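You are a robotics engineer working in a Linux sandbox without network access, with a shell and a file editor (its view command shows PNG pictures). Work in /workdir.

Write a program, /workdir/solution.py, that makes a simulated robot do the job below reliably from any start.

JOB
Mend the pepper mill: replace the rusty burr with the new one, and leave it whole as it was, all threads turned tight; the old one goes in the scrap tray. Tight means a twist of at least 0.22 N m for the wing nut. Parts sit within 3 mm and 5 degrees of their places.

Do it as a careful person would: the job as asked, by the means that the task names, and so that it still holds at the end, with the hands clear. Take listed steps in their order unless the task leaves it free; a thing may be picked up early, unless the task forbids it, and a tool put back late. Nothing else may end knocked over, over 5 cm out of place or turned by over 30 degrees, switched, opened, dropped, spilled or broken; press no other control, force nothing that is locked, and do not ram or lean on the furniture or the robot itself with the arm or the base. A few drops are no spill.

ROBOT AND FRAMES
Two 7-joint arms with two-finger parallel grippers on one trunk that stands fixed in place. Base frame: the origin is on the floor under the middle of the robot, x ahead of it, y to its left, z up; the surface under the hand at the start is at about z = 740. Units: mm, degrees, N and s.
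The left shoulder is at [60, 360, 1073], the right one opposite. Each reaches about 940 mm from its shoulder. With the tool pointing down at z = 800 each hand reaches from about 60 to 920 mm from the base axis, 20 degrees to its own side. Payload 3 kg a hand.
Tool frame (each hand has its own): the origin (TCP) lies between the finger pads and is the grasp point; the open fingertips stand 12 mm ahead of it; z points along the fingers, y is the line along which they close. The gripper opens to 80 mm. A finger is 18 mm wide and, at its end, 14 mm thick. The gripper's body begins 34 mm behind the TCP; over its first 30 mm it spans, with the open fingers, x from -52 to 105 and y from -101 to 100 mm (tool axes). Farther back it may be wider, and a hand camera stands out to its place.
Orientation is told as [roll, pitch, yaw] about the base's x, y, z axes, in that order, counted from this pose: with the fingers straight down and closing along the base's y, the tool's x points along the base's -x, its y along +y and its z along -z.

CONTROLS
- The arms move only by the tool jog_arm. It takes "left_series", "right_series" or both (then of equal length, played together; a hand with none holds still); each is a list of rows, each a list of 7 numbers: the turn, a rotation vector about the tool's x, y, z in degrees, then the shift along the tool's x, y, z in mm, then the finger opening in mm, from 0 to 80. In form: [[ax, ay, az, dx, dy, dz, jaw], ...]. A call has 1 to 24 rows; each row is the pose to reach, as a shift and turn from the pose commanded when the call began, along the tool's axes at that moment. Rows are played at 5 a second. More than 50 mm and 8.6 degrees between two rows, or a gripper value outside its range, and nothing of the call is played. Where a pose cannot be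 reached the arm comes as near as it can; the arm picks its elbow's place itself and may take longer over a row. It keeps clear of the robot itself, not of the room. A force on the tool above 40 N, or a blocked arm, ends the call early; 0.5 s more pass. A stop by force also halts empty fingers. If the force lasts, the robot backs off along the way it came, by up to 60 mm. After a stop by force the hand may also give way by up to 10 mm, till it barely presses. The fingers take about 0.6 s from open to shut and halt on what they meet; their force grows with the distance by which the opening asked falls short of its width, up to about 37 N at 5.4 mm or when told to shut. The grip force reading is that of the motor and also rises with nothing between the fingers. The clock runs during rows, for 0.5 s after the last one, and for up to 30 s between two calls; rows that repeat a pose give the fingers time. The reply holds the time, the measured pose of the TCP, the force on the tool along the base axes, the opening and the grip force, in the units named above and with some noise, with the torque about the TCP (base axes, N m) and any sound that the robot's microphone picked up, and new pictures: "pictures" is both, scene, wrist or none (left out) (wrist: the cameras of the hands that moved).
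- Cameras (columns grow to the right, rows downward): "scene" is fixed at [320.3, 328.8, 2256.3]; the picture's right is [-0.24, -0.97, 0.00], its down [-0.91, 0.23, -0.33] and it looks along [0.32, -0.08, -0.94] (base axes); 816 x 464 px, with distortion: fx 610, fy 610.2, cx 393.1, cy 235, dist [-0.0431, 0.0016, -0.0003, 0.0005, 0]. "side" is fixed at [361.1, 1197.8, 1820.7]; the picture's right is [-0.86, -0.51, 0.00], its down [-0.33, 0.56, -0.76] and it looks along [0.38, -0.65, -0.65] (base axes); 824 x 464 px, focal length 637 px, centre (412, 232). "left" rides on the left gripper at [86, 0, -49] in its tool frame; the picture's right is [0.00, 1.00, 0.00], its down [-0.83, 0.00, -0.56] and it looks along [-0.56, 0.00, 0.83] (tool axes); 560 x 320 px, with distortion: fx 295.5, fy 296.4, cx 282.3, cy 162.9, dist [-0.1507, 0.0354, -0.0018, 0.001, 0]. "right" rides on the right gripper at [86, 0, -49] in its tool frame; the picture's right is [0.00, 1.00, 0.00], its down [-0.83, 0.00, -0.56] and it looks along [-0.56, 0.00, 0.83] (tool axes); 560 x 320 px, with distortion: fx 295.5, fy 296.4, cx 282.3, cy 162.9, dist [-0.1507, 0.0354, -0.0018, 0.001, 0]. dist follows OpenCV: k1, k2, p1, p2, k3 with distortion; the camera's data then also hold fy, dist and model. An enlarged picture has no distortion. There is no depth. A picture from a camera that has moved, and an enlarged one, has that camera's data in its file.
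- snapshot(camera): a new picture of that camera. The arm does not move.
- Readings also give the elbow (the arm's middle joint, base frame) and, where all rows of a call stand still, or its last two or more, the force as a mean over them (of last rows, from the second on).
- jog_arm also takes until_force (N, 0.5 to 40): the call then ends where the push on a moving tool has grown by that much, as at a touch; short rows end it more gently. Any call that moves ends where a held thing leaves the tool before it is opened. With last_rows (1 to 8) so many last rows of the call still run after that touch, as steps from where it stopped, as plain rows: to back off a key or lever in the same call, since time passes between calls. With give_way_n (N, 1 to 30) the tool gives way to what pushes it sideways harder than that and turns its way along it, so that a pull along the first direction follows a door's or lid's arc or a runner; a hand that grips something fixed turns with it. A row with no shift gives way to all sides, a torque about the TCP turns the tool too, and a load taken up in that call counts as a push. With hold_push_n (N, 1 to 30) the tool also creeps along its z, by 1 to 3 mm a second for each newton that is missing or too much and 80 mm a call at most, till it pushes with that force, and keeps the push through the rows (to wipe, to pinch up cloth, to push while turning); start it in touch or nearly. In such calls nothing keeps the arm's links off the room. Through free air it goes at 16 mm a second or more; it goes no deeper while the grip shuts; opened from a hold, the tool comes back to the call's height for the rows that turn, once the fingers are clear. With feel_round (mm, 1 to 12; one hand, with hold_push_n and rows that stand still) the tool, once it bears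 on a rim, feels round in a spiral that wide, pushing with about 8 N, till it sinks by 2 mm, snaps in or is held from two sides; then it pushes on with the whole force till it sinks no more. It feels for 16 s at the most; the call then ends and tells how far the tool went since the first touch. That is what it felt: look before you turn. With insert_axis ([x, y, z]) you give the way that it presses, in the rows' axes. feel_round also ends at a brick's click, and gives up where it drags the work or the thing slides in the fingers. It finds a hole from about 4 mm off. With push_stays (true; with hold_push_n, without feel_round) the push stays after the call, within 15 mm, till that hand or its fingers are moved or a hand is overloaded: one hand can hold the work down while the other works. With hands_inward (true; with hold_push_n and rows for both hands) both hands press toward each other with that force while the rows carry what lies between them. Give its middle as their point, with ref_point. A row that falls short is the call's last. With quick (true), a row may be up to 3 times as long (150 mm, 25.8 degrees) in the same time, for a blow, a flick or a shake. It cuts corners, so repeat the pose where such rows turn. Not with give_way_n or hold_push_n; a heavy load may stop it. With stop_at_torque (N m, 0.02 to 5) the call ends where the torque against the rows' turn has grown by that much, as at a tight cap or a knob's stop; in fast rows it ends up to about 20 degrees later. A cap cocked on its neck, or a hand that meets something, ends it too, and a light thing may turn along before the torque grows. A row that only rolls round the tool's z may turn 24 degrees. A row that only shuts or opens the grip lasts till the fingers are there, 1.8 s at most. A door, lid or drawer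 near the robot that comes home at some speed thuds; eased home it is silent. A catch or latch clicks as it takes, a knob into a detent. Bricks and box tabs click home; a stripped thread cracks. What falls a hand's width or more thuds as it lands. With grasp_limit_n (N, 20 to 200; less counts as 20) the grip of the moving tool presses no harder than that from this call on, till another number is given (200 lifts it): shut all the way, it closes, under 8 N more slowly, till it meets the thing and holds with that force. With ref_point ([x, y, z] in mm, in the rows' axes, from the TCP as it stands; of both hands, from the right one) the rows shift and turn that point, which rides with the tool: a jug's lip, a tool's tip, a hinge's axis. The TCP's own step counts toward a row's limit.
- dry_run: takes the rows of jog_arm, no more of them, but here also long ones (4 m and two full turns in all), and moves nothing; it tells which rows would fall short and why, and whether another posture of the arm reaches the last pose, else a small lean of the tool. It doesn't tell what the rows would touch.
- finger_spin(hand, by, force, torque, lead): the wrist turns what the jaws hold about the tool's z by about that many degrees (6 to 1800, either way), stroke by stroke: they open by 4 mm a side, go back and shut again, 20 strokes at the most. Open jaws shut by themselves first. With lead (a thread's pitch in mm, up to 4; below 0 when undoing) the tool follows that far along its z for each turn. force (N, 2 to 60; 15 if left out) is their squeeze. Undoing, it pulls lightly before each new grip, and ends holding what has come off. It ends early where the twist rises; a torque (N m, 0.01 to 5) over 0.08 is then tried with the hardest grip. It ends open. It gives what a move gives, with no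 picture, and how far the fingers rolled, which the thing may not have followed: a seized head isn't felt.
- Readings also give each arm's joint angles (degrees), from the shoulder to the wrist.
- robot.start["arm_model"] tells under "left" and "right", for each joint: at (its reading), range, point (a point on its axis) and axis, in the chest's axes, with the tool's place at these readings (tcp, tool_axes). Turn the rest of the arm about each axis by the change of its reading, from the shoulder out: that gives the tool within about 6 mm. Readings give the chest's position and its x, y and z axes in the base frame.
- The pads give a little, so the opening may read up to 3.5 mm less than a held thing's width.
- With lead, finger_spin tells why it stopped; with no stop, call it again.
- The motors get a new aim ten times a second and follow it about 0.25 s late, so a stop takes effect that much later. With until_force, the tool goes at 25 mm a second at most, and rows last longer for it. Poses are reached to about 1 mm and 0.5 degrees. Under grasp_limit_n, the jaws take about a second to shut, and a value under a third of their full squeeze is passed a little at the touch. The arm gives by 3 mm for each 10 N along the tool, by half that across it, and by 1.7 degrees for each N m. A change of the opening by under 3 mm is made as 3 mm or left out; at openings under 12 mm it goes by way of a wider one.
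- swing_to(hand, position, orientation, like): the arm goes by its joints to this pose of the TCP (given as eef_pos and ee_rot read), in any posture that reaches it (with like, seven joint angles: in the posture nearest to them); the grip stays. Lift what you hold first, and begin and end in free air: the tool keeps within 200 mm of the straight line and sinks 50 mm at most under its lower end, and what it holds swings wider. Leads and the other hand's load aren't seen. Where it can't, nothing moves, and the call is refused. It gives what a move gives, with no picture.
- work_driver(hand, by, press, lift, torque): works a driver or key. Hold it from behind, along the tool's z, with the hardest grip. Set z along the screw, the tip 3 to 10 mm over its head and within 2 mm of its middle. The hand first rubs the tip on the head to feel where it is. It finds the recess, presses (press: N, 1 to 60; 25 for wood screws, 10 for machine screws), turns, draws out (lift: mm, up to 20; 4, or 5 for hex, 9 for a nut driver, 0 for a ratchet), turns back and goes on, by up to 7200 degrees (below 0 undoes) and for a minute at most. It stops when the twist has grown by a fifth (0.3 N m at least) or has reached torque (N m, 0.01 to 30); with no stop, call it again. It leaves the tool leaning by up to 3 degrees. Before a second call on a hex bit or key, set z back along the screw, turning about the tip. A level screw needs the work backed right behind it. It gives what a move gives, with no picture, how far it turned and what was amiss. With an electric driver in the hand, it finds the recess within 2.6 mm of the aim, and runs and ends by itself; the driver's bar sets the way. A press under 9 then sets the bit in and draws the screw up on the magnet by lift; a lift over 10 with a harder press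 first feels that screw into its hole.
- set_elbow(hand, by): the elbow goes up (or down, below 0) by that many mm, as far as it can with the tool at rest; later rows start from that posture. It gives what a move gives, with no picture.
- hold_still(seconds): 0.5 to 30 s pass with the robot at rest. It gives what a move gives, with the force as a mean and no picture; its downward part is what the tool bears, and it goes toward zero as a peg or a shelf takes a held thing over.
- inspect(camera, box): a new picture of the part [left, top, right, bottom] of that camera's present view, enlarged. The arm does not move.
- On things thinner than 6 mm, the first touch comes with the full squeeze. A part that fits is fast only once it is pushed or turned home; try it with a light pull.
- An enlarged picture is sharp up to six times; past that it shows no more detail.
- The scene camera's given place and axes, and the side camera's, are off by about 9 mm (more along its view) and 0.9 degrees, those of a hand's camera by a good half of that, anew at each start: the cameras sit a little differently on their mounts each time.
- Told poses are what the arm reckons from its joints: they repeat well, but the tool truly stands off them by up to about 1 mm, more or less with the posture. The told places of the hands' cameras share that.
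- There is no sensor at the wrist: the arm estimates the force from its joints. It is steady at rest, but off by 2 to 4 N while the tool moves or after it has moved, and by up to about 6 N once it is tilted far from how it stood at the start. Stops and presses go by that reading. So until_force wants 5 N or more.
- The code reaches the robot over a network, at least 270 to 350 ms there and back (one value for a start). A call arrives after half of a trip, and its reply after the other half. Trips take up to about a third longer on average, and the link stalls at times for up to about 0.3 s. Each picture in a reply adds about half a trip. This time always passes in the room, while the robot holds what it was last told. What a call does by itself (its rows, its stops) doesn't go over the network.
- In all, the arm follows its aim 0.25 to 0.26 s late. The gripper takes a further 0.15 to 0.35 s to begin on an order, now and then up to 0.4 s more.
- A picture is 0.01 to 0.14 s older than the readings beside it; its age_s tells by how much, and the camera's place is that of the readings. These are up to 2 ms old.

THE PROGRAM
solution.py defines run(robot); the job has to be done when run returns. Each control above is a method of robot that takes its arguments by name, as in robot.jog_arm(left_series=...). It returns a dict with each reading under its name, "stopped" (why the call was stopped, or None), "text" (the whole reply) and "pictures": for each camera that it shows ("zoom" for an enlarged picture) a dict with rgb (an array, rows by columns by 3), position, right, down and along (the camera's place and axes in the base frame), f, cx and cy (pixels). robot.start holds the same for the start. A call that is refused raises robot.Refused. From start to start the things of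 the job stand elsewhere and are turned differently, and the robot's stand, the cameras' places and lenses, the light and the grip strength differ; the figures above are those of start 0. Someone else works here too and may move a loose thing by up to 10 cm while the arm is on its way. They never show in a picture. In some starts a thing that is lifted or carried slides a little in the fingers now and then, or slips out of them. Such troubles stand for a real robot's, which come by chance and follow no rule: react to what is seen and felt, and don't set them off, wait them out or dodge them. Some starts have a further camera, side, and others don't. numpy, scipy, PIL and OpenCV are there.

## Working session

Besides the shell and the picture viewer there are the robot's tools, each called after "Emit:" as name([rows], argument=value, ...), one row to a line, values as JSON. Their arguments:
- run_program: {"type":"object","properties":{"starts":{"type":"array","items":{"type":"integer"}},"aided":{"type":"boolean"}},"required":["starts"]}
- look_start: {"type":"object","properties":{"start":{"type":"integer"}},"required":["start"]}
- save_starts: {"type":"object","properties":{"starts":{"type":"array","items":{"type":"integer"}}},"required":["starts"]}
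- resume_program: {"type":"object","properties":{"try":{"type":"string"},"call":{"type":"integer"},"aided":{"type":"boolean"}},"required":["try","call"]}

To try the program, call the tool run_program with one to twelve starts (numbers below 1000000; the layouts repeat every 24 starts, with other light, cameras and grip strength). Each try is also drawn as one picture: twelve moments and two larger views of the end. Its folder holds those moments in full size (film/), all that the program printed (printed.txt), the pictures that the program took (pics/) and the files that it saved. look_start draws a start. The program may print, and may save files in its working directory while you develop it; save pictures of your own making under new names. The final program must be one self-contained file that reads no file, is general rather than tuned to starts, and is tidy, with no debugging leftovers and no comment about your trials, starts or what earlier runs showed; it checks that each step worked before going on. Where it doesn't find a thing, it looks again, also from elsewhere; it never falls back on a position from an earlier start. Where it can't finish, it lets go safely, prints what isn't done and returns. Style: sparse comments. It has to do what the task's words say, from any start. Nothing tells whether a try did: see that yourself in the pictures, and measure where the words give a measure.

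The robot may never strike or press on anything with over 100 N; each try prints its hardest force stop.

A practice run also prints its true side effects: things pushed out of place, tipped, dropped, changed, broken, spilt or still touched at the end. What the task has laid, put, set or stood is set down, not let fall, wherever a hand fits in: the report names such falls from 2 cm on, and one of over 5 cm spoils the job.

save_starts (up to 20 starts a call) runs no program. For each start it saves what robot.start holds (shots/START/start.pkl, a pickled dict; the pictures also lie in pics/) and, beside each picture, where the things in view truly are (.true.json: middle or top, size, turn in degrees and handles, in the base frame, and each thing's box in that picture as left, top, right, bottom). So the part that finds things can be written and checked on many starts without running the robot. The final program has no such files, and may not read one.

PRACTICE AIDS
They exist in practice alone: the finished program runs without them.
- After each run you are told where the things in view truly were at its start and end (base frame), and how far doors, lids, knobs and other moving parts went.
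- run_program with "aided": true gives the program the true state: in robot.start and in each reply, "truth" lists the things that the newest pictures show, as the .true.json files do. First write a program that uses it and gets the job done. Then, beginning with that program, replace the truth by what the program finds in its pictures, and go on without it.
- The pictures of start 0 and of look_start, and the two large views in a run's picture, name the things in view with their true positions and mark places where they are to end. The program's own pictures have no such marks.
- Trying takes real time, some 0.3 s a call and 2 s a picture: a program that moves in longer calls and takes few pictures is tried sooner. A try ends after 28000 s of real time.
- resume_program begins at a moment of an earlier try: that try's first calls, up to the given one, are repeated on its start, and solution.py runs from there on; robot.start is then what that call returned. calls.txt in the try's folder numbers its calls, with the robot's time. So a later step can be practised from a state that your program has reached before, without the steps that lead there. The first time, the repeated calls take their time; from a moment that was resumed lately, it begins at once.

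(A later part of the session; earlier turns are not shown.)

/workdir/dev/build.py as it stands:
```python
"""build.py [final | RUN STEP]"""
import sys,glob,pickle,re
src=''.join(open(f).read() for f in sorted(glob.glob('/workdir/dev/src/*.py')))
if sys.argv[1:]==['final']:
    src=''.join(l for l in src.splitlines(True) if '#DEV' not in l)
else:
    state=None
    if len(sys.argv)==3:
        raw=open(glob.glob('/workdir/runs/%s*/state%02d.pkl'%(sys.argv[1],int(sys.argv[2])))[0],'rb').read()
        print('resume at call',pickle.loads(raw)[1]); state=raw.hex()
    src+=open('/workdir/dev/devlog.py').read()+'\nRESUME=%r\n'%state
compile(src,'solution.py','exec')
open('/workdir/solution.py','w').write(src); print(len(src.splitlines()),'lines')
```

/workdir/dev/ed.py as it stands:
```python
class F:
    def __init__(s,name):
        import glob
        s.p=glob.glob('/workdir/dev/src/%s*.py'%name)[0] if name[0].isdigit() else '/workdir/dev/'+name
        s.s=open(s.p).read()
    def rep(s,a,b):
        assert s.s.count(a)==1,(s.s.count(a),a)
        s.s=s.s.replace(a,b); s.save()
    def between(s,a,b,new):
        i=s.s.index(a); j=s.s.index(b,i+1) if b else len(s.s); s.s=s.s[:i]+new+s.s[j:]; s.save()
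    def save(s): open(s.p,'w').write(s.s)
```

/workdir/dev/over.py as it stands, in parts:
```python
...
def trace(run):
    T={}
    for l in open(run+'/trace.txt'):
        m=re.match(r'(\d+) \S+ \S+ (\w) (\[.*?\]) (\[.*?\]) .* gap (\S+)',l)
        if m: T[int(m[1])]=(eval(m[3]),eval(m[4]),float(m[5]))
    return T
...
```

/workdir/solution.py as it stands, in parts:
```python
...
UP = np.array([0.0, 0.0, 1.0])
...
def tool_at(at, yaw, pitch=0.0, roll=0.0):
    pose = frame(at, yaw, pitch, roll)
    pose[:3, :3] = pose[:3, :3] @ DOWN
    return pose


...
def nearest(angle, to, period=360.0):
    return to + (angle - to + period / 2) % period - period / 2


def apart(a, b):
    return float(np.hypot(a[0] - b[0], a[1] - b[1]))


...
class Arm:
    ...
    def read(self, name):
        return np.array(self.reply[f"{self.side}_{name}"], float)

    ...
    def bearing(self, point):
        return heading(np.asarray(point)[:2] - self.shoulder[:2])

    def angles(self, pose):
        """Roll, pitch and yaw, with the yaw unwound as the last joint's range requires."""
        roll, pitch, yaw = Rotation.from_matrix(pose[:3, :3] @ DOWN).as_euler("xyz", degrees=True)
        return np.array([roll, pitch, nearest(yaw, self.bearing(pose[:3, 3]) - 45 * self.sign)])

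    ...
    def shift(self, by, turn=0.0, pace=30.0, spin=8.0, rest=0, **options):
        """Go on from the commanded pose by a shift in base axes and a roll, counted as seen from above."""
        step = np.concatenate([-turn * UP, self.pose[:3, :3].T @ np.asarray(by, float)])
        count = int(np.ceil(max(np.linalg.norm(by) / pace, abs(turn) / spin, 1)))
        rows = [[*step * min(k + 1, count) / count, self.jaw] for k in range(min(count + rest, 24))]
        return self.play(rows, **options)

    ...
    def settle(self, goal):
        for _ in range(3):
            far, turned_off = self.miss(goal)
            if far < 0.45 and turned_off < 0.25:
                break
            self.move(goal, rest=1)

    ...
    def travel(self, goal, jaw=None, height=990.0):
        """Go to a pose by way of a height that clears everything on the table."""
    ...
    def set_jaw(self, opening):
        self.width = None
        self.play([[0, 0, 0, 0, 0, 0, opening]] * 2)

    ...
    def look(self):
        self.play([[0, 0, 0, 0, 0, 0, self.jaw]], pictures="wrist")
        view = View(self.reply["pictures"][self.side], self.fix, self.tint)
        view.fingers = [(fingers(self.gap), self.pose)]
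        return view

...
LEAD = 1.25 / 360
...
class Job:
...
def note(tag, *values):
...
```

```bash
cd /workdir; cat runs/026_start0/log.txt | grep -v "undo [1-9] \| do [1-9] " | cut -c1-220
```

```text
  27    0.0 ===== 1 take off the crank
  30   62.6       truth burr (716.0, -80.0, 813.0) -107.00 0 (745.0, 881.0)
  30   62.6       truth green hopper (800.0, 120.0, 840.0) -90.00 0 (808.0, 872.0)
  30   62.6       truth red bridge (800.0, 120.0, 883.0) -90.00 0 (872.0, 894.0)
  30   62.6       truth crank (833.0, 101.0, 927.0) -30.00 3 (908.0, 947.0)
  30   62.6       truth wing nut (800.0, 180.0, 892.0) -90.00 0 (882.0, 903.0)
  30   62.6       truth wing nut (800.0, 60.0, 892.0) -90.00 0 (882.0, 903.0)
  30   62.6       truth rusty burr (800.0, 120.0, 861.0) -90.00 0 (793.0, 929.0)
  30   62.6 place for crank [709.7 499.5 740.8 | 0.0 0.0 22.1]
  33   71.5       truth spindle block (716.0, -80.0, 750.0) -107.00 0 (740.0, 760.0)
  33   71.5       truth spindle block (950.0, -60.0, 750.0) -90.00 0 (740.0, 760.0)
  33   71.5       truth scrap tray (820.0, -195.0, 754.0) -90.00 0 (740.0, 768.0)
  33   71.5 sighted crank [798.5 119.8 911.8 | 0.0 0.0 -30.4] 0.92 [799.7 119.5 911.8 | 0.0 0.0 -30.0]
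  39   81.7 clasp crank 23.70 T[798.5 120.5 925.0 | 0.0 -0.3 149.5] T[798.5 119.8 925.3 | 0.0 0.0 149.6]
  40   82.7       truth crank (833.0, 100.0, 927.0) -30.00 3 (908.0, 947.0)
  40   82.7 hold crank T[1.6 0.3 12.2 | 0.1 2.7 179.6] 0.82 T[0.0 0.0 13.5 | 0.0 0.0 180.0] hold
  40   82.7 home crank [799.7 119.5 912.8 | -0.1 3.0 -30.1] 0 [799.7 119.5 911.8 | 0.0 0.0 -30.0]
  44   90.6       truth crank (745.0, 515.0, 797.0) 22.00 0 (780.0, 815.0)
  44   90.6 hold crank T[1.7 0.2 11.7 | 0.1 2.8 179.5] 0.99 T[1.6 0.3 12.2 | 0.1 2.7 179.6] hold
  47   96.1 set down crank 0.29
  50  100.5 ===== 2 take off the first wing nut
  54  110.2       truth crank (745.0, 516.0, 757.0) 22.00 0 (740.0, 774.0)
  54  110.2 place for wing nut [619.7 449.5 740.8 | 0.0 0.0 79.1]
  57  116.2 sighted wing nut [799.9 180.0 882.8 | 0.0 0.0 -90.1] 0.60 [799.7 179.5 882.8 | 0.0 0.0 -90.3]
  63  126.5 clasp wing nut 15.50 T[799.6 179.7 898.8 | 0.4 -0.2 -90.4] T[799.9 180.0 898.8 | 0.0 0.0 -90.1]
  64  129.5 undo 0 -0.01 [800.  180.3 899.4] 15.20
  84  197.6 undo 10 -0.03 [799.7 179.6 903.3] 15.90
  86  204.5 undo 11 -0.12 [799.8 180.  903.6] 15.90
  88  211.5 undo 12 4.08 [799.9 179.6 908.6] 15.90
  93  219.5       truth wing nut (620.0, 450.0, 791.0) 79.00 0 (780.0, 802.0)
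  93  219.5 hold wing nut T[1.0 -0.0 13.9 | 0.0 -0.5 0.1] 1.00 T[0.0 0.0 13.6 | 0.0 0.0 0.0] hold
  96  224.8 set down wing nut -0.22
  99  229.2 ===== 3 take off the second wing nut
 102  235.3       truth wing nut (620.0, 450.0, 750.0) 79.00 0 (740.0, 761.0)
 102  235.3 place for wing nut [639.7 364.5 740.8 | 0.0 0.0 70.4]
 105  242.7 sighted wing nut [799.5 60.4 882.8 | 0.0 0.0 -90.8] 0.57 [799.6 59.5 882.8 | 0.0 0.0 -90.2]
 111  252.9 clasp wing nut 15.50 T[800.0 60.3 898.9 | 0.0 0.2 -91.0] T[799.5 60.4 898.8 | 0.0 0.0 -90.8]
 112  255.9 undo 0 -0.09 [799.9  59.8 899.4] 15.50
 132  324.5 undo 10 -0.52 [799.8  59.4 902.4] 16.30
 134  331.2 undo 11 0.27 [799.6  59.6 903.6] 15.90
 136  337.9 undo 12 3.98 [799.8  60.7 907.5] 16.30
 141  346.3       truth wing nut (640.0, 364.0, 792.0) 72.00 0 (781.0, 802.0)
 141  346.3 hold wing nut T[0.4 0.0 12.9 | -0.0 -0.2 0.0] 0.89 T[0.0 0.0 13.6 | 0.0 0.0 0.0] hold
 144  351.6 set down wing nut -0.14
 147  356.0 ===== 4 take off the bridge
 150  362.2       truth wing nut (640.0, 365.0, 750.0) 72.00 0 (740.0, 761.0)
 150  362.2 place for bridge [759.7 339.5 740.8 | 0.0 0.0 -86.7]
 153  368.1 sighted bridge [799.6 118.8 872.8 | 0.0 0.0 -90.1] 0.97 [799.7 119.5 872.8 | 0.0 0.0 -90.1]
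 159  378.3 clasp bridge 23.70 T[800.0 119.3 897.1 | 0.0 0.1 -90.1] T[799.6 118.8 897.8 | 0.0 0.0 -90.1]
 160  379.4 hold bridge T[-0.9 -0.0 23.9 | 0.0 -0.3 -0.0] 0.93 T[0.0 0.0 25.0 | 0.0 0.0 0.0] hold
 160  379.4 home bridge [800.0 118.4 873.2 | -0.0 -0.2 -90.1] 0 [799.7 119.5 872.8 | 0.0 0.0 -90.1]
 165  388.5       truth red bridge (761.0, 341.0, 790.0) -87.00 0 (779.0, 802.0)
 165  388.5 hold bridge T[0.6 -0.0 23.8 | 0.0 0.1 -0.1] 0.92 T[-0.9 -0.0 23.9 | 0.0 -0.3 -0.0] hold
 168  394.0 set down bridge 0.48
 171  398.4 ===== 5 take off the hopper
 174  404.3       truth red bridge (760.0, 339.0, 751.0) -87.00 0 (740.0, 762.0)
 174  404.3 place for hopper [629.7 219.5 740.8 | 0.0 0.0 -93.9]
 177  410.7 sighted hopper [800.0 120.0 808.8 | 0.0 0.0 -90.1] 0.71 [799.7 119.5 808.8 | 0.0 0.0 -90.1]
 183  420.5 clasp hopper 3.70 T[756.3 121.9 879.1 | -0.3 -44.9 -89.5] T[756.0 122.0 878.8 | 0.0 -45.0 -90.1]
 184  421.5 hold hopper T[45.9 44.3 50.0 | 0.1 45.5 0.6] 0.30 T[48.1 44.0 50.9 | 0.0 45.0 0.0] hold
 184  421.5 home hopper [800.1 120.2 808.9 | -0.2 0.1 -89.7] 0 [799.7 119.5 808.8 | 0.0 0.0 -90.1]
 189  431.9       truth green hopper (629.0, 219.0, 812.0) -94.00 1 (779.0, 845.0)
 189  431.9 hold hopper T[48.4 42.9 51.7 | 0.0 44.1 -1.2] 0.73 T[48.1 44.0 50.9 | 0.0 45.0 0.0] hold
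 192  437.1 set down hopper 0.51
 195  441.5 ===== 6 lay the rusty burr in the tray
 205  465.3 clasp rusty burr 11.50 T[799.6 119.4 856.8 | -0.7 -60.1 0.5] T[799.7 119.5 856.8 | 0.0 -60.0 -0.1]
 206  466.4       truth green hopper (631.0, 219.0, 772.0) -95.00 0 (740.0, 804.0)
 206  466.4       truth rusty burr (799.0, 119.0, 861.0) -90.00 0 (793.0, 929.0)
 210  473.5       truth rusty burr (767.0, -188.0, 1002.0) -89.00 59 (950.0, 1054.0)
 210  473.5 tray [797.4 -190.4 740.0 | 0.0 0.0 0.2] 0.37 0.64
 214  483.2       truth rusty burr (804.0, -191.0, 881.0) 90.00 92 (859.0, 903.0)
 217  490.4 tray touch -1.80
 221  495.9       truth rusty burr (803.0, -184.0, 757.0) 89.00 97 (722.0, 791.0)
 221  495.9       truth scrap tray (820.0, -196.0, 754.0) -90.00 0 (740.0, 768.0)
 224  505.1 ===== 7 put in the new burr
 227  512.0 sighted block [716.5 -80.5 740.0 | 0.0 0.0 73.3] 0.87
 233  522.1 clasp new burr 11.50 T[715.9 -80.5 849.2 | 0.0 -24.8 -26.3] T[716.5 -80.5 849.0 | 0.0 -25.0 -26.7]
 234  523.2 hold new burr T[42.9 -0.6 94.4 | 0.1 24.5 -0.7] 0.17 T[44.0 0.0 94.3 | 0.0 25.0 0.0] hold
 239  531.9       truth burr (800.0, 120.0, 895.0) -90.00 0 (826.0, 963.0)
 239  531.9 hold new burr T[41.5 0.6 96.8 | -0.1 24.2 0.6] 0.32 T[44.0 0.0 94.3 | 0.0 25.0 0.0] hold
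 242  539.1 insert new burr -0.59 [1.2 0.6 0. ]
 246  545.5       truth burr (800.0, 119.0, 861.0) -90.00 0 (793.0, 929.0)
 246  545.5 ===== 8 put on the hopper
 250  552.9 sighted hopper [631.0 218.4 740.8 | 0.0 0.0 -93.6] 0.84 [630.1 219.6 740.8 | 0.0 0.0 -93.6]
 256  563.0 clasp hopper 4.10 T[587.2 223.7 810.3 | -0.2 -44.9 -93.4] T[587.2 223.2 810.8 | 0.0 -45.0 -93.6]
 257  564.1 hold hopper T[46.6 44.6 50.3 | -0.1 43.3 0.7] 0.62 T[48.1 44.0 50.9 | 0.0 45.0 0.0] hold
 261  571.3       truth green hopper (799.0, 119.0, 973.0) -77.00 2 (938.0, 1008.0)
 261  571.3 hold hopper T[47.6 42.4 51.6 | 0.1 43.5 -1.6] 0.85 T[46.6 44.6 50.3 | -0.1 43.3 0.7] hold
 267  585.7 insert hopper 0.29 [1.2 0.6 0. ]
 271  591.2       truth green hopper (800.0, 120.0, 840.0) -78.00 0 (808.0, 872.0)
 271  591.2 ===== 9 put on the bridge
 275  598.2 sighted bridge [760.1 337.6 740.8 | 0.0 0.0 -86.7] 0.95 [759.5 339.4 740.8 | 0.0 0.0 -86.7]
 281  608.5 clasp bridge 23.70 T[760.2 338.1 765.4 | 0.1 -0.3 -86.7] T[760.1 337.6 765.8 | 0.0 0.0 -86.7]
 282  609.6 hold bridge T[-0.7 -0.0 23.8 | 0.0 0.0 -0.0] 0.91 T[0.0 0.0 25.0 | 0.0 0.0 0.0] hold
 286  616.9       truth red bridge (801.0, 122.0, 949.0) -90.00 0 (938.0, 961.0)
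 286  616.9 hold bridge T[-0.8 -0.0 23.6 | 0.0 -0.3 0.0] 0.91 T[-0.7 -0.0 23.8 | 0.0 0.0 -0.0] hold
 291  625.1 insert bridge 41.24 [1.2 0.6 0. ]
 297  633.0 insert bridge 41.14 [0.1 1.3 0. ]
 303  640.8 insert bridge 41.34 [-1.1  0.7  0. ]
 309  648.7 insert bridge 41.34 [-1.2 -0.6  0. ]
 315  656.5 insert bridge 41.24 [-0.1 -1.3  0. ]
 321  666.2 insert bridge 1.04 [ 1.1 -0.7  0. ]
 325  671.8       truth burr (800.0, 120.0, 861.0) -90.00 0 (793.0, 929.0)
 325  671.8       truth red bridge (800.0, 119.0, 883.0) -90.00 0 (872.0, 894.0)
 325  671.8 ===== 10 screw on the first wing nut
 330  682.6 sighted wing nut [640.4 364.3 740.8 | 0.0 0.0 71.1] 0.98 [639.9 364.3 740.8 | 0.0 0.0 70.3]
 335  691.2 clasp wing nut 15.90 T[640.5 364.1 754.2 | -0.2 0.1 71.0] T[640.4 364.3 754.1 | 0.0 0.0 71.1]
 336  692.2       truth wing nut (641.0, 365.0, 751.0) 72.00 0 (740.0, 761.0)
 336  692.2 hold wing nut T[0.2 0.0 13.1 | -0.0 -0.1 0.0] 0.86 T[0.0 0.0 13.3 | 0.0 0.0 0.0] hold
 341  701.5       truth wing nut (620.0, 450.0, 750.0) 79.00 0 (740.0, 761.0)
 341  701.5       truth wing nut (801.0, 61.0, 914.0) 79.00 3 (903.0, 925.0)
 341  701.5 hold wing nut T[0.3 0.1 14.5 | -0.0 0.4 0.1] 0.78 T[0.2 0.0 13.1 | -0.0 -0.1 0.0] hold
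 346  709.6 insert wing nut 8.13 [1.2 0.6 0. ]
 353  720.6 do 0 [800.1  60.5 905.3] [   0.     0.1 -101.9] 15.50 [ 0.3  0.  -0. ] None
 375  794.9 do 10 [799.9  60.1 898.4] [   0.2    0.  -102.5] 15.50 [ 0.1  0.1 -0. ] None
 379  810.6 do 11 [799.9  60.3 897.9] [   0.1   -0.  -102. ] 15.50 [ 0.1  0.2 -0.2] None
 383  826.4 do 12 [800.2  60.2 897.7] [   0.2    0.2 -102.3] 14.80 [0.2 0.1 0.2] None
 386  834.4 do 13 [800.   59.7 897.8] [ 0.1  0.  42.1] 15.50 [-0.1  0.1  0.1] stopped in row 10 (left hand): the torque grew by the amount asked; the commanded pose is now the measured one
 386  834.4 twist 0.13 15.50 [ 0.1  0.  42.1]
 387  835.9 twist 0.78 15.50 [ 0.1  0.  41.1]
 388  837.4 twist 1.11 15.50 [ 0.1  0.  39.8]
 389  839.0 tight 1.11 0.09
 393  844.0       truth green hopper (800.0, 120.0, 841.0) -77.00 1 (807.0, 874.0)
 393  844.0       truth red bridge (800.0, 119.0, 884.0) -89.00 1 (871.0, 896.0)
 393  844.0       truth wing nut (800.0, 60.0, 892.0) -106.00 0 (881.0, 902.0)
 393  844.0 ===== 11 screw on the second wing nut
 397  851.6 sighted wing nut [620.3 448.9 740.8 | 0.0 0.0 77.9] 0.97 [619.9 449.2 740.8 | 0.0 0.0 79.2]
 403  861.5 clasp wing nut 15.90 T[619.7 448.4 754.7 | 0.0 0.3 77.7] T[620.3 448.9 754.1 | 0.0 0.0 77.9]
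 404  862.5       truth wing nut (620.0, 450.0, 751.0) 79.00 0 (740.0, 761.0)
 404  862.5 hold wing nut T[-0.4 -0.1 13.5 | 0.0 -0.1 0.1] 1.00 T[0.0 0.0 13.3 | 0.0 0.0 0.0] hold
 409  871.3       truth wing nut (800.0, 181.0, 915.0) 88.00 0 (905.0, 926.0)
 409  871.3 hold wing nut T[-0.6 -0.1 13.7 | 0.0 -0.1 0.2] 0.94 T[-0.4 -0.1 13.5 | 0.0 -0.1 0.1] hold
 414  879.3 insert wing nut 8.11 [1.2 0.6 0. ]
 421  890.3 do 0 [800.  179.9 905.9] [  0.   -0.1 -93.6] 15.50 [-0.1 -0.1  0. ] None
 443  966.5 do 10 [799.8 179.8 898.6] [  0.2  -0.3 -93.6] 14.80 [0.2 0.2 0.3] None
 446  980.5 do 11 [800.  180.  898.5] [-0.4  0.2  2.1] 14.80 [ 0.1 -0.   0.2] stopped in row 23 (left hand): the torque grew by the amount asked; the commanded pose is now the measured one
 446  980.5 twist 0.17 14.80 [-0.4  0.2  2.1]
 447  981.9 twist 0.36 15.20 [-0.4  0.2  0.8]
 448  983.4 twist 0.25 15.20 [-0.4  0.2 -1.4]
 449  984.8 twist 0.36 15.20 [-0.4  0.2 -3. ]
 450  986.3 twist 0.08 15.20 [-0.4  0.2 -5.1]
 451  987.7 twist 0.18 15.20 [-0.4  0.2 -7.1]
 453  990.9 tight 0.32 0.00
 455 1000.1 do 12 [799.9 179.8 898.6] [ -0.3  -0.1 -72.2] 15.20 [0.1 0.1 0.1] stopped in row 18 (left hand): the torque grew by the amount asked; the commanded pose is now the measured one
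 455 1000.1 twist 0.14 15.20 [ -0.3  -0.1 -72.2]
 456 1001.6 twist 0.51 15.20 [ -0.2   0.  -73.2]
 457 1003.1 twist 0.73 15.20 [ -0.2   0.  -75.3]
 458 1004.6 twist 0.60 15.50 [ -0.2   0.  -77.3]
 459 1006.1 twist 0.59 15.50 [ -0.1  -0.1 -79.3]
 460 1007.6 twist 0.68 15.50 [ -0.1   0.  -81.2]
 462 1010.9 tight 0.54 0.01
 466 1015.9       truth green hopper (801.0, 120.0, 840.0) -78.00 0 (808.0, 872.0)
 466 1015.9       truth red bridge (801.0, 119.0, 883.0) -90.00 0 (871.0, 894.0)
 466 1015.9       truth wing nut (800.0, 180.0, 893.0) 130.00 0 (882.0, 903.0)
 466 1015.9       truth wing nut (800.0, 60.0, 892.0) -105.00 0 (881.0, 903.0)
 466 1015.9 ===== 12 square the spindle
 473 1025.6 hex 9.20 [799.7 118.7 932.9]
 474 1027.3 hex 8.90 [799.6 119.6 932.9]
 475 1028.3       truth burr (800.0, 119.0, 861.0) -92.00 0 (793.0, 929.0)
 477 1031.8 hex 8.90 [799.6 119.6 932.9]
 478 1033.0 hex 8.90 [799.6 119.6 932.9]
 481 1037.3 ===== 13 put on the crank
 485 1045.3       truth burr (800.0, 120.0, 861.0) -91.00 0 (793.0, 929.0)
 485 1045.3 sighted crank [710.0 500.6 740.8 | 0.0 0.0 22.2] 0.98 [709.2 499.5 740.8 | 0.0 0.0 22.1]
 491 1055.2 clasp crank 23.70 T[709.9 500.3 754.5 | 0.3 -0.2 -157.6] T[710.0 500.6 754.3 | 0.0 0.0 -157.8]
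 492 1056.2       truth crank (745.0, 515.0, 757.0) 23.00 0 (740.0, 774.0)
 492 1056.2 hold crank T[0.4 0.2 12.8 | 0.2 0.1 179.8] 0.85 T[0.0 0.0 13.5 | 0.0 0.0 180.0] hold
 496 1064.2       truth crank (833.0, 101.0, 959.0) -29.00 1 (941.0, 976.0)
 496 1064.2 hold crank T[1.3 0.2 13.2 | 0.1 -0.2 179.4] 0.86 T[0.4 0.2 12.8 | 0.2 0.1 179.8] hold
 501 1073.9 insert crank 1.84 [1.2 0.6 0. ]
 505 1079.5       truth burr (801.0, 120.0, 861.0) -91.00 0 (793.0, 929.0)
 505 1079.5       truth crank (834.0, 100.0, 927.0) -31.00 3 (908.0, 947.0)
```

View /workdir/runs/026_start0/film.png

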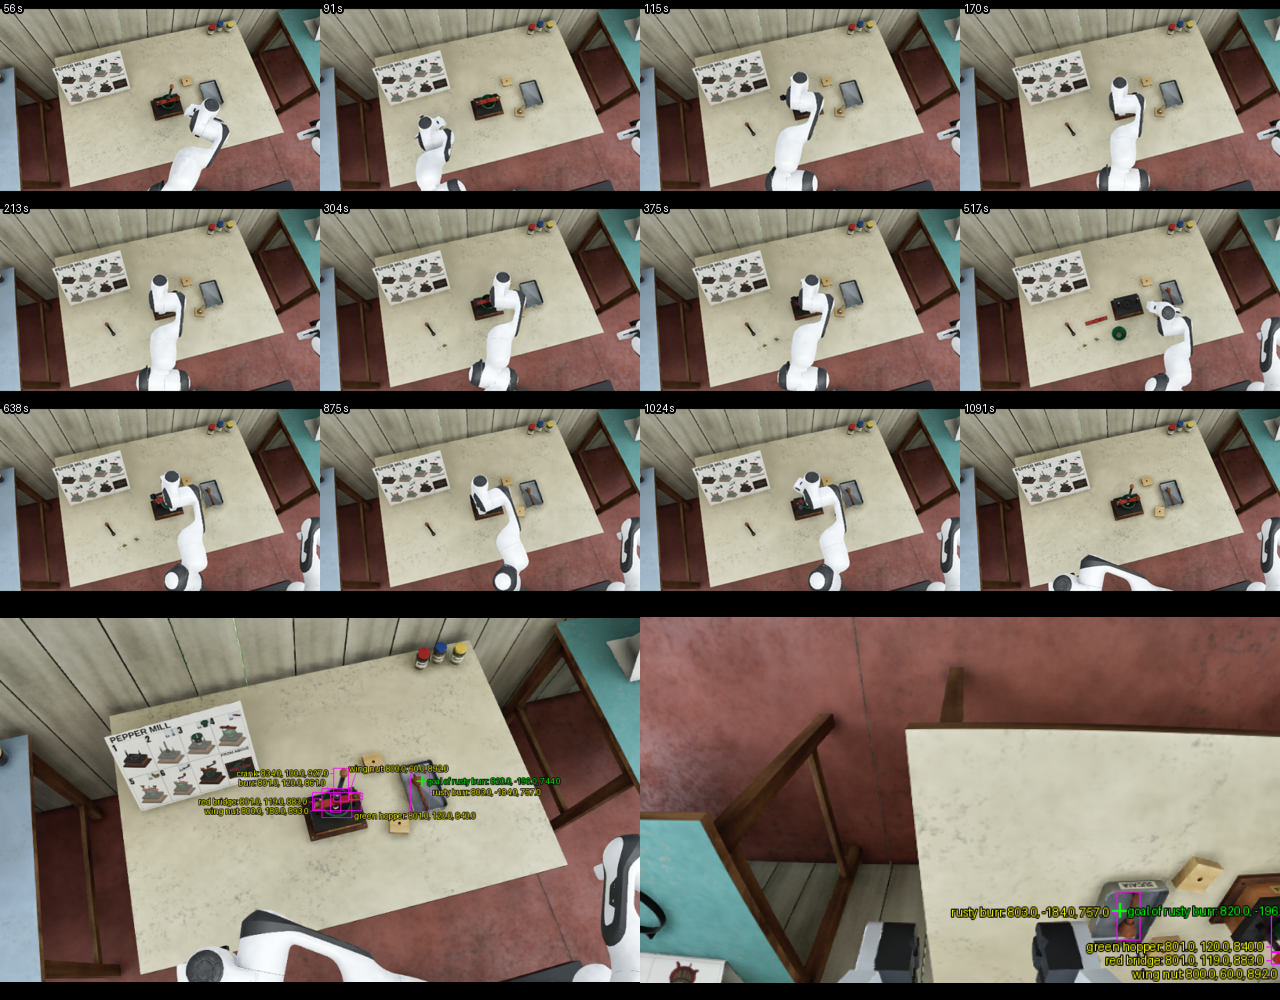

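```bash
cd /workdir
cat > dev/x1.py <<'E'

def probe(job, nut, steps, tag):
    arm = job.left
    for turn in steps:
        arm.shift(LEAD * turn * UP, turn, rest=2, spin=10)
        tz = arm.read("wrist_torque")[2]
        arm.look()
        t = [t for t in arm.reply["truth"] if t["name"] == "wing nut" and apart(t["centre"], nut.home[:3, 3]) < 20]
        b = [t for t in arm.reply["truth"] if t["name"] == "red bridge"]
        note("probe " + tag, turn, "hand %.1f" % arm.angles(arm.pose)[2], "Tz", tz, arm.read("wrist_torque")[2], "gap", arm.gap, [(x["yaw"], x["centre"][2], x["foot_top_z"]) for x in t], [(x["tilt"], x["foot_top_z"]) for x in b])
        if tz > 1.3 and turn < 0:
            break

def exp(job):
    arm = job.left
    for nut, wings in ((job.nuts[0], 130), (job.nuts[1], -105)):
        yaw = nearest(wings, arm.bearing(nut.home[:3, 3]) + 10, 180)
        arm.travel(tool_at(nut.home[:3, 3] + 45 * UP, yaw), 44, height=950)
        arm.settle(tool_at(nut.home[:3, 3] + 16 * UP, yaw))
        arm.set_jaw(0)
        probe(job, nut, [-4] * 22, "on")
        arm.set_jaw(44)
        arm.shift(30 * UP)
Job.steps = lambda self: [("x", None)] * 12 + [("exp", lambda: exp(self))]
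E
python dev/build.py 026 12; cat dev/x1.py >> solution.py
```

```text
resume at call 466
1164 lines
```

Emit:
resume_program(try="026_start0", call=466, aided=true)

```text
start 0: the program ran to its end; ended at 1175 s after 111 calls; force stops 0; side effects: none; picture: runs/027_start0/film.png
truly, at the start (base frame, mm): burr middle [716.0, -80.0, 813.0], turned -107.0 degrees; green hopper middle [800.0, 120.0, 840.0], turned -90.0 degrees; red bridge middle [800.0, 120.0, 883.0], turned -90.0 degrees; crank middle [833.0, 101.0, 927.0], turned -30.0 degrees; wing nut middle [800.0, 180.0, 892.0], turned -90.0 degrees; wing nut middle [800.0, 60.0, 892.0], turned -90.0 degrees; rusty burr middle [800.0, 120.0, 861.0], turned -90.0 degrees; scrap tray top [820.0, -195.0, 744.0], turned -90.0 degrees; spindle block middle [716.0, -80.0, 750.0], turned -107.0 degrees; scrap tray middle [820.0, -195.0, 754.0], turned -90.0 degrees
truly, at the end (base frame, mm): burr middle [800.0, 120.0, 861.0], turned -89.0 degrees; green hopper middle [848.0, -186.0, 780.0], turned 87.0 degrees; red bridge middle [800.0, 120.0, 882.0], turned -89.0 degrees; crank middle [745.0, 516.0, 757.0], turned 22.0 degrees; wing nut middle [620.0, 450.0, 750.0], turned 75.0 degrees; wing nut middle [800.0, 60.0, 891.0], turned 146.0 degrees; rusty burr middle [825.0, -188.0, 769.0], turned 93.0 degrees; scrap tray top [820.0, -195.0, 744.0], turned -90.0 degrees
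```

```bash
cd /workdir; cat runs/027_start0/log.txt | cut -c1-200; sed -n '25,32p;180,196p' runs/026_start0/calls.txt | tr '\n' ';'; echo; sed -n '25,32p;180,196p' runs/027_start0/calls.txt | tr '\n' ';'; wc -l runs/02[67]_start0/calls.txt
```

```text
 466    0.0 ===== 12 exp
 475 1030.1       truth burr (800.0, 120.0, 861.0) -89.00 0 (793.0, 929.0)
 475 1030.1       truth green hopper (848.0, -186.0, 780.0) 87.00 70 (718.0, 842.0)
 475 1030.1       truth red bridge (800.0, 120.0, 882.0) -89.00 0 (871.0, 893.0)
 475 1030.1       truth crank (745.0, 516.0, 757.0) 22.00 0 (740.0, 774.0)
 475 1030.1       truth wing nut (620.0, 450.0, 750.0) 75.00 0 (740.0, 761.0)
 475 1030.1       truth wing nut (800.0, 60.0, 892.0) -148.00 0 (881.0, 902.0)
 475 1030.1       truth rusty burr (825.0, -188.0, 769.0) 93.00 93 (743.0, 795.0)
 475 1030.1       truth spindle block (716.0, -80.0, 750.0) -107.00 0 (740.0, 760.0)
 475 1030.1       truth spindle block (950.0, -60.0, 750.0) -90.00 0 (740.0, 760.0)
 475 1030.1       truth scrap tray (820.0, -195.0, 754.0) -90.00 0 (740.0, 768.0)
 475 1030.1 probe on -4 hand -53.8 Tz 0.11 -0.19 gap 7.40 [] [(0, [871.0, 893.0])]
 477 1032.8 probe on -4 hand -57.6 Tz 0.16 -0.10 gap 7.40 [] [(0, [871.0, 893.0])]
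 479 1035.5 probe on -4 hand -61.8 Tz 0.17 0.05 gap 7.40 [] [(0, [871.0, 893.0])]
 481 1038.2 probe on -4 hand -65.8 Tz 0.30 0.27 gap 7.40 [] [(0, [871.0, 893.0])]
 483 1040.8 probe on -4 hand -69.6 Tz 0.04 0.01 gap 7.40 [] [(0, [871.0, 893.0])]
 485 1043.5 probe on -4 hand -73.7 Tz 0.17 0.15 gap 7.40 [] [(0, [871.0, 893.0])]
 487 1046.2 probe on -4 hand -77.8 Tz 0.18 0.03 gap 7.40 [] [(0, [871.0, 893.0])]
 489 1048.9 probe on -4 hand -81.8 Tz 0.10 0.12 gap 7.40 [] [(0, [871.0, 893.0])]
 491 1051.6 probe on -4 hand -85.9 Tz 0.40 0.34 gap 7.40 [] [(0, [871.0, 893.0])]
 493 1054.2 probe on -4 hand -89.8 Tz 0.22 0.04 gap 7.40 [] [(0, [871.0, 893.0])]
 495 1056.8 probe on -4 hand -93.8 Tz 0.23 0.18 gap 7.40 [] [(0, [871.0, 893.0])]
 497 1059.5 probe on -4 hand -97.7 Tz 0.30 0.10 gap 7.40 [] [(0, [871.0, 893.0])]
 499 1062.2 probe on -4 hand -101.9 Tz 0.25 0.11 gap 7.40 [] [(0, [871.0, 893.0])]
 501 1064.9 probe on -4 hand -105.6 Tz 0.34 0.34 gap 7.40 [] [(0, [871.0, 893.0])]
 503 1067.5 probe on -4 hand -109.4 Tz 0.26 0.20 gap 7.40 [] [(0, [871.0, 893.0])]
 505 1070.3 probe on -4 hand -113.7 Tz 0.42 0.16 gap 7.40 [] [(0, [871.0, 893.0])]
 507 1073.0 probe on -4 hand -117.7 Tz 0.33 0.11 gap 7.40 [] [(0, [871.0, 893.0])]
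 509 1075.6 probe on -4 hand -121.8 Tz 0.26 0.26 gap 7.40 [] [(0, [871.0, 893.0])]
 511 1078.3 probe on -4 hand -125.8 Tz 0.03 -0.05 gap 7.40 [] [(0, [871.0, 893.0])]
 513 1081.0 probe on -4 hand -129.7 Tz 0.02 0.21 gap 7.40 [] [(0, [871.0, 893.0])]
 515 1083.6 probe on -4 hand -133.8 Tz 0.25 0.22 gap 7.40 [] [(0, [871.0, 893.0])]
 517 1086.3 probe on -4 hand -137.4 Tz 0.38 0.31 gap 7.40 [] [(0, [871.0, 893.0])]
 529 1108.0       truth wing nut (800.0, 60.0, 892.0) -135.00 0 (881.0, 902.0)
 529 1108.0 probe on -4 hand 71.0 Tz -0.02 -0.06 gap 14.40 [(-135.0, 892.0, [881.0, 902.0])] [(0, [871.0, 893.0])]
 531 1110.7       truth wing nut (800.0, 60.0, 892.0) -139.00 0 (881.0, 902.0)
 531 1110.7 probe on -4 hand 67.1 Tz 0.14 0.15 gap 14.40 [(-139.0, 892.0, [881.0, 902.0])] [(0, [871.0, 893.0])]
 533 1113.4       truth wing nut (620.0, 450.0, 750.0) 75.00 0 (740.0, 761.0)
 533 1113.4       truth wing nut (800.0, 60.0, 892.0) -143.00 0 (881.0, 902.0)
 533 1113.4 probe on -4 hand 63.0 Tz -0.04 -0.02 gap 14.40 [(-143.0, 892.0, [881.0, 902.0])] [(0, [871.0, 893.0])]
 535 1116.1       truth wing nut (800.0, 60.0, 892.0) -147.00 0 (881.0, 902.0)
 535 1116.1 probe on -4 hand 58.8 Tz -0.10 -0.09 gap 14.40 [(-147.0, 892.0, [881.0, 902.0])] [(0, [871.0, 893.0])]
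 537 1118.7       truth wing nut (800.0, 60.0, 892.0) -150.00 0 (881.0, 902.0)
 537 1118.7 probe on -4 hand 54.9 Tz -0.04 -0.03 gap 14.40 [(-150.0, 892.0, [881.0, 902.0])] [(0, [871.0, 893.0])]
 539 1121.4       truth wing nut (620.0, 450.0, 750.0) 75.00 0 (740.0, 761.0)
 539 1121.4       truth wing nut (800.0, 60.0, 892.0) -154.00 0 (881.0, 902.0)
 539 1121.4 probe on -4 hand 51.0 Tz 0.05 -0.01 gap 14.40 [(-154.0, 892.0, [881.0, 902.0])] [(0, [871.0, 893.0])]
 541 1124.0       truth wing nut (800.0, 60.0, 892.0) -158.00 0 (881.0, 902.0)
 541 1124.0 probe on -4 hand 46.9 Tz -0.02 0.01 gap 14.40 [(-158.0, 892.0, [881.0, 902.0])] [(0, [871.0, 893.0])]
 543 1126.8       truth wing nut (800.0, 60.0, 892.0) -162.00 0 (881.0, 902.0)
 543 1126.8 probe on -4 hand 42.8 Tz 0.01 0.04 gap 14.40 [(-162.0, 892.0, [881.0, 902.0])] [(0, [871.0, 893.0])]
 545 1129.4       truth wing nut (620.0, 450.0, 750.0) 75.00 0 (740.0, 761.0)
 545 1129.4       truth wing nut (800.0, 60.0, 892.0) -166.00 0 (881.0, 902.0)
 545 1129.4 probe on -4 hand 39.0 Tz -0.09 -0.08 gap 14.40 [(-166.0, 892.0, [881.0, 902.0])] [(0, [871.0, 893.0])]
 547 1132.1       truth wing nut (800.0, 60.0, 892.0) -170.00 0 (881.0, 902.0)
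 547 1132.1 probe on -4 hand 34.9 Tz 0.09 0.12 gap 14.40 [(-170.0, 892.0, [881.0, 902.0])] [(0, [871.0, 893.0])]
 549 1134.8       truth wing nut (800.0, 60.0, 892.0) -174.00 0 (881.0, 902.0)
 549 1134.8 probe on -4 hand 31.1 Tz 0.11 0.11 gap 14.40 [(-174.0, 892.0, [881.0, 902.0])] [(0, [871.0, 893.0])]
 551 1137.4       truth wing nut (620.0, 450.0, 750.0) 75.00 0 (740.0, 761.0)
 551 1137.4       truth wing nut (800.0, 60.0, 892.0) -177.00 0 (881.0, 902.0)
 551 1137.4 probe on -4 hand 27.0 Tz 0.01 0.02 gap 14.40 [(-177.0, 892.0, [881.0, 902.0])] [(0, [871.0, 893.0])]
 553 1140.1       truth wing nut (800.0, 60.0, 892.0) 179.00 0 (881.0, 902.0)
 553 1140.1 probe on -4 hand 22.9 Tz 0.06 0.07 gap 14.40 [(179.0, 892.0, [881.0, 902.0])] [(0, [871.0, 893.0])]
 555 1142.9       truth wing nut (800.0, 60.0, 892.0) 175.00 0 (881.0, 902.0)
 555 1142.9 probe on -4 hand 18.9 Tz -0.09 -0.06 gap 14.40 [(175.0, 892.0, [881.0, 902.0])] [(0, [871.0, 893.0])]
 557 1145.7       truth wing nut (620.0, 450.0, 750.0) 75.00 0 (740.0, 761.0)
 557 1145.7       truth wing nut (800.0, 60.0, 892.0) 171.00 0 (881.0, 902.0)
 557 1145.7 probe on -4 hand 14.9 Tz 0.01 0.02 gap 14.40 [(171.0, 892.0, [881.0, 902.0])] [(0, [871.0, 893.0])]
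 559 1148.3       truth wing nut (800.0, 60.0, 891.0) 168.00 0 (881.0, 902.0)
 559 1148.3 probe on -4 hand 11.0 Tz -0.01 -0.01 gap 14.40 [(168.0, 891.0, [881.0, 902.0])] [(0, [871.0, 893.0])]
 561 1151.0       truth wing nut (800.0, 60.0, 891.0) 164.00 0 (881.0, 902.0)
 561 1151.0 probe on -4 hand 7.0 Tz 0.16 0.18 gap 14.40 [(164.0, 891.0, [881.0, 902.0])] [(0, [871.0, 893.0])]
 563 1153.7       truth wing nut (620.0, 450.0, 750.0) 75.00 0 (740.0, 761.0)
 563 1153.7       truth wing nut (800.0, 60.0, 891.0) 160.00 0 (881.0, 902.0)
 563 1153.7 probe on -4 hand 3.0 Tz 0.12 0.14 gap 14.40 [(160.0, 891.0, [881.0, 902.0])] [(0, [871.0, 893.0])]
 565 1156.3       truth wing nut (800.0, 60.0, 891.0) 156.00 0 (881.0, 902.0)
 565 1156.3 probe on -4 hand -0.8 Tz 0.05 0.05 gap 14.40 [(156.0, 891.0, [881.0, 902.0])] [(0, [871.0, 893.0])]
 567 1159.0       truth wing nut (800.0, 60.0, 891.0) 153.00 0 (881.0, 902.0)
 567 1159.0 probe on -4 hand -4.9 Tz 0.12 0.10 gap 14.40 [(153.0, 891.0, [881.0, 902.0])] [(0, [871.0, 893.0])]
 569 1161.7       truth wing nut (620.0, 450.0, 750.0) 75.00 0 (740.0, 761.0)
 569 1161.7       truth wing nut (800.0, 60.0, 891.0) 149.00 0 (881.0, 902.0)
 569 1161.7 probe on -4 hand -8.7 Tz 0.07 0.03 gap 14.40 [(149.0, 891.0, [881.0, 902.0])] [(0, [871.0, 893.0])]
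 571 1164.4       truth wing nut (800.0, 60.0, 891.0) 146.00 0 (881.0, 902.0)
 571 1164.4 probe on -4 hand -12.9 Tz 0.04 0.01 gap 14.40 [(146.0, 891.0, [881.0, 902.0])] [(0, [871.0, 893.0])]
25 54.5 s jog_arm;26 55.6 s jog_arm;27 56.6 s jog_arm;28 57.8 s jog_arm;29 61.5 s jog_arm;30 62.6 s jog_arm;31 66.6 s jog_arm;32 70.5 s jog_arm;180 416.3 s jog_arm;181 417.6 s jog_arm;182 418.8 s jog_arm;183 420.5 s jog_arm;184 421.5 s jog_arm;185 426.0 s jog_arm;186 427.0 s jog_arm;187 429.1 s jog_arm;188 430.9 s jog_arm;189 431.9 s jog_arm;190 433.2 s jog_arm;191 435.5 s jog_arm;192 437.1 s jog_arm;193 438.8 s jog_arm;194 440.4 s jog_arm;195 441.5 s jog_arm;196 443.5 s jog_arm;
25 54.5 s jog_arm;26 55.6 s jog_arm;27 56.6 s jog_arm;28 57.8 s jog_arm;29 61.5 s jog_arm;30 62.6 s jog_arm;31 66.6 s jog_arm;32 70.5 s jog_arm;180 413.9 s jog_arm;181 415.2 s jog_arm;182 416.4 s jog_arm;183 418.1 s jog_arm;184 419.1 s jog_arm;185 423.4 s jog_arm;186 424.4 s jog_arm;187 426.5 s jog_arm;188 428.3 s jog_arm;189 429.4 s jog_arm;190 430.6 s jog_arm;191 433.1 s jog_arm;192 434.8 s jog_arm;193 436.4 s jog_arm;194 438.0 s jog_arm;195 439.3 s jog_arm;196 441.3 s jog_arm;  510 runs/026_start0/calls.txt
  577 runs/027_start0/calls.txt
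 1087 total
```

```bash
cd /workdir
python dev/over.py 026 153 160 275 286 177 184 250 261 206 210 214 221 227 234 239
```

```text
(no output)
```

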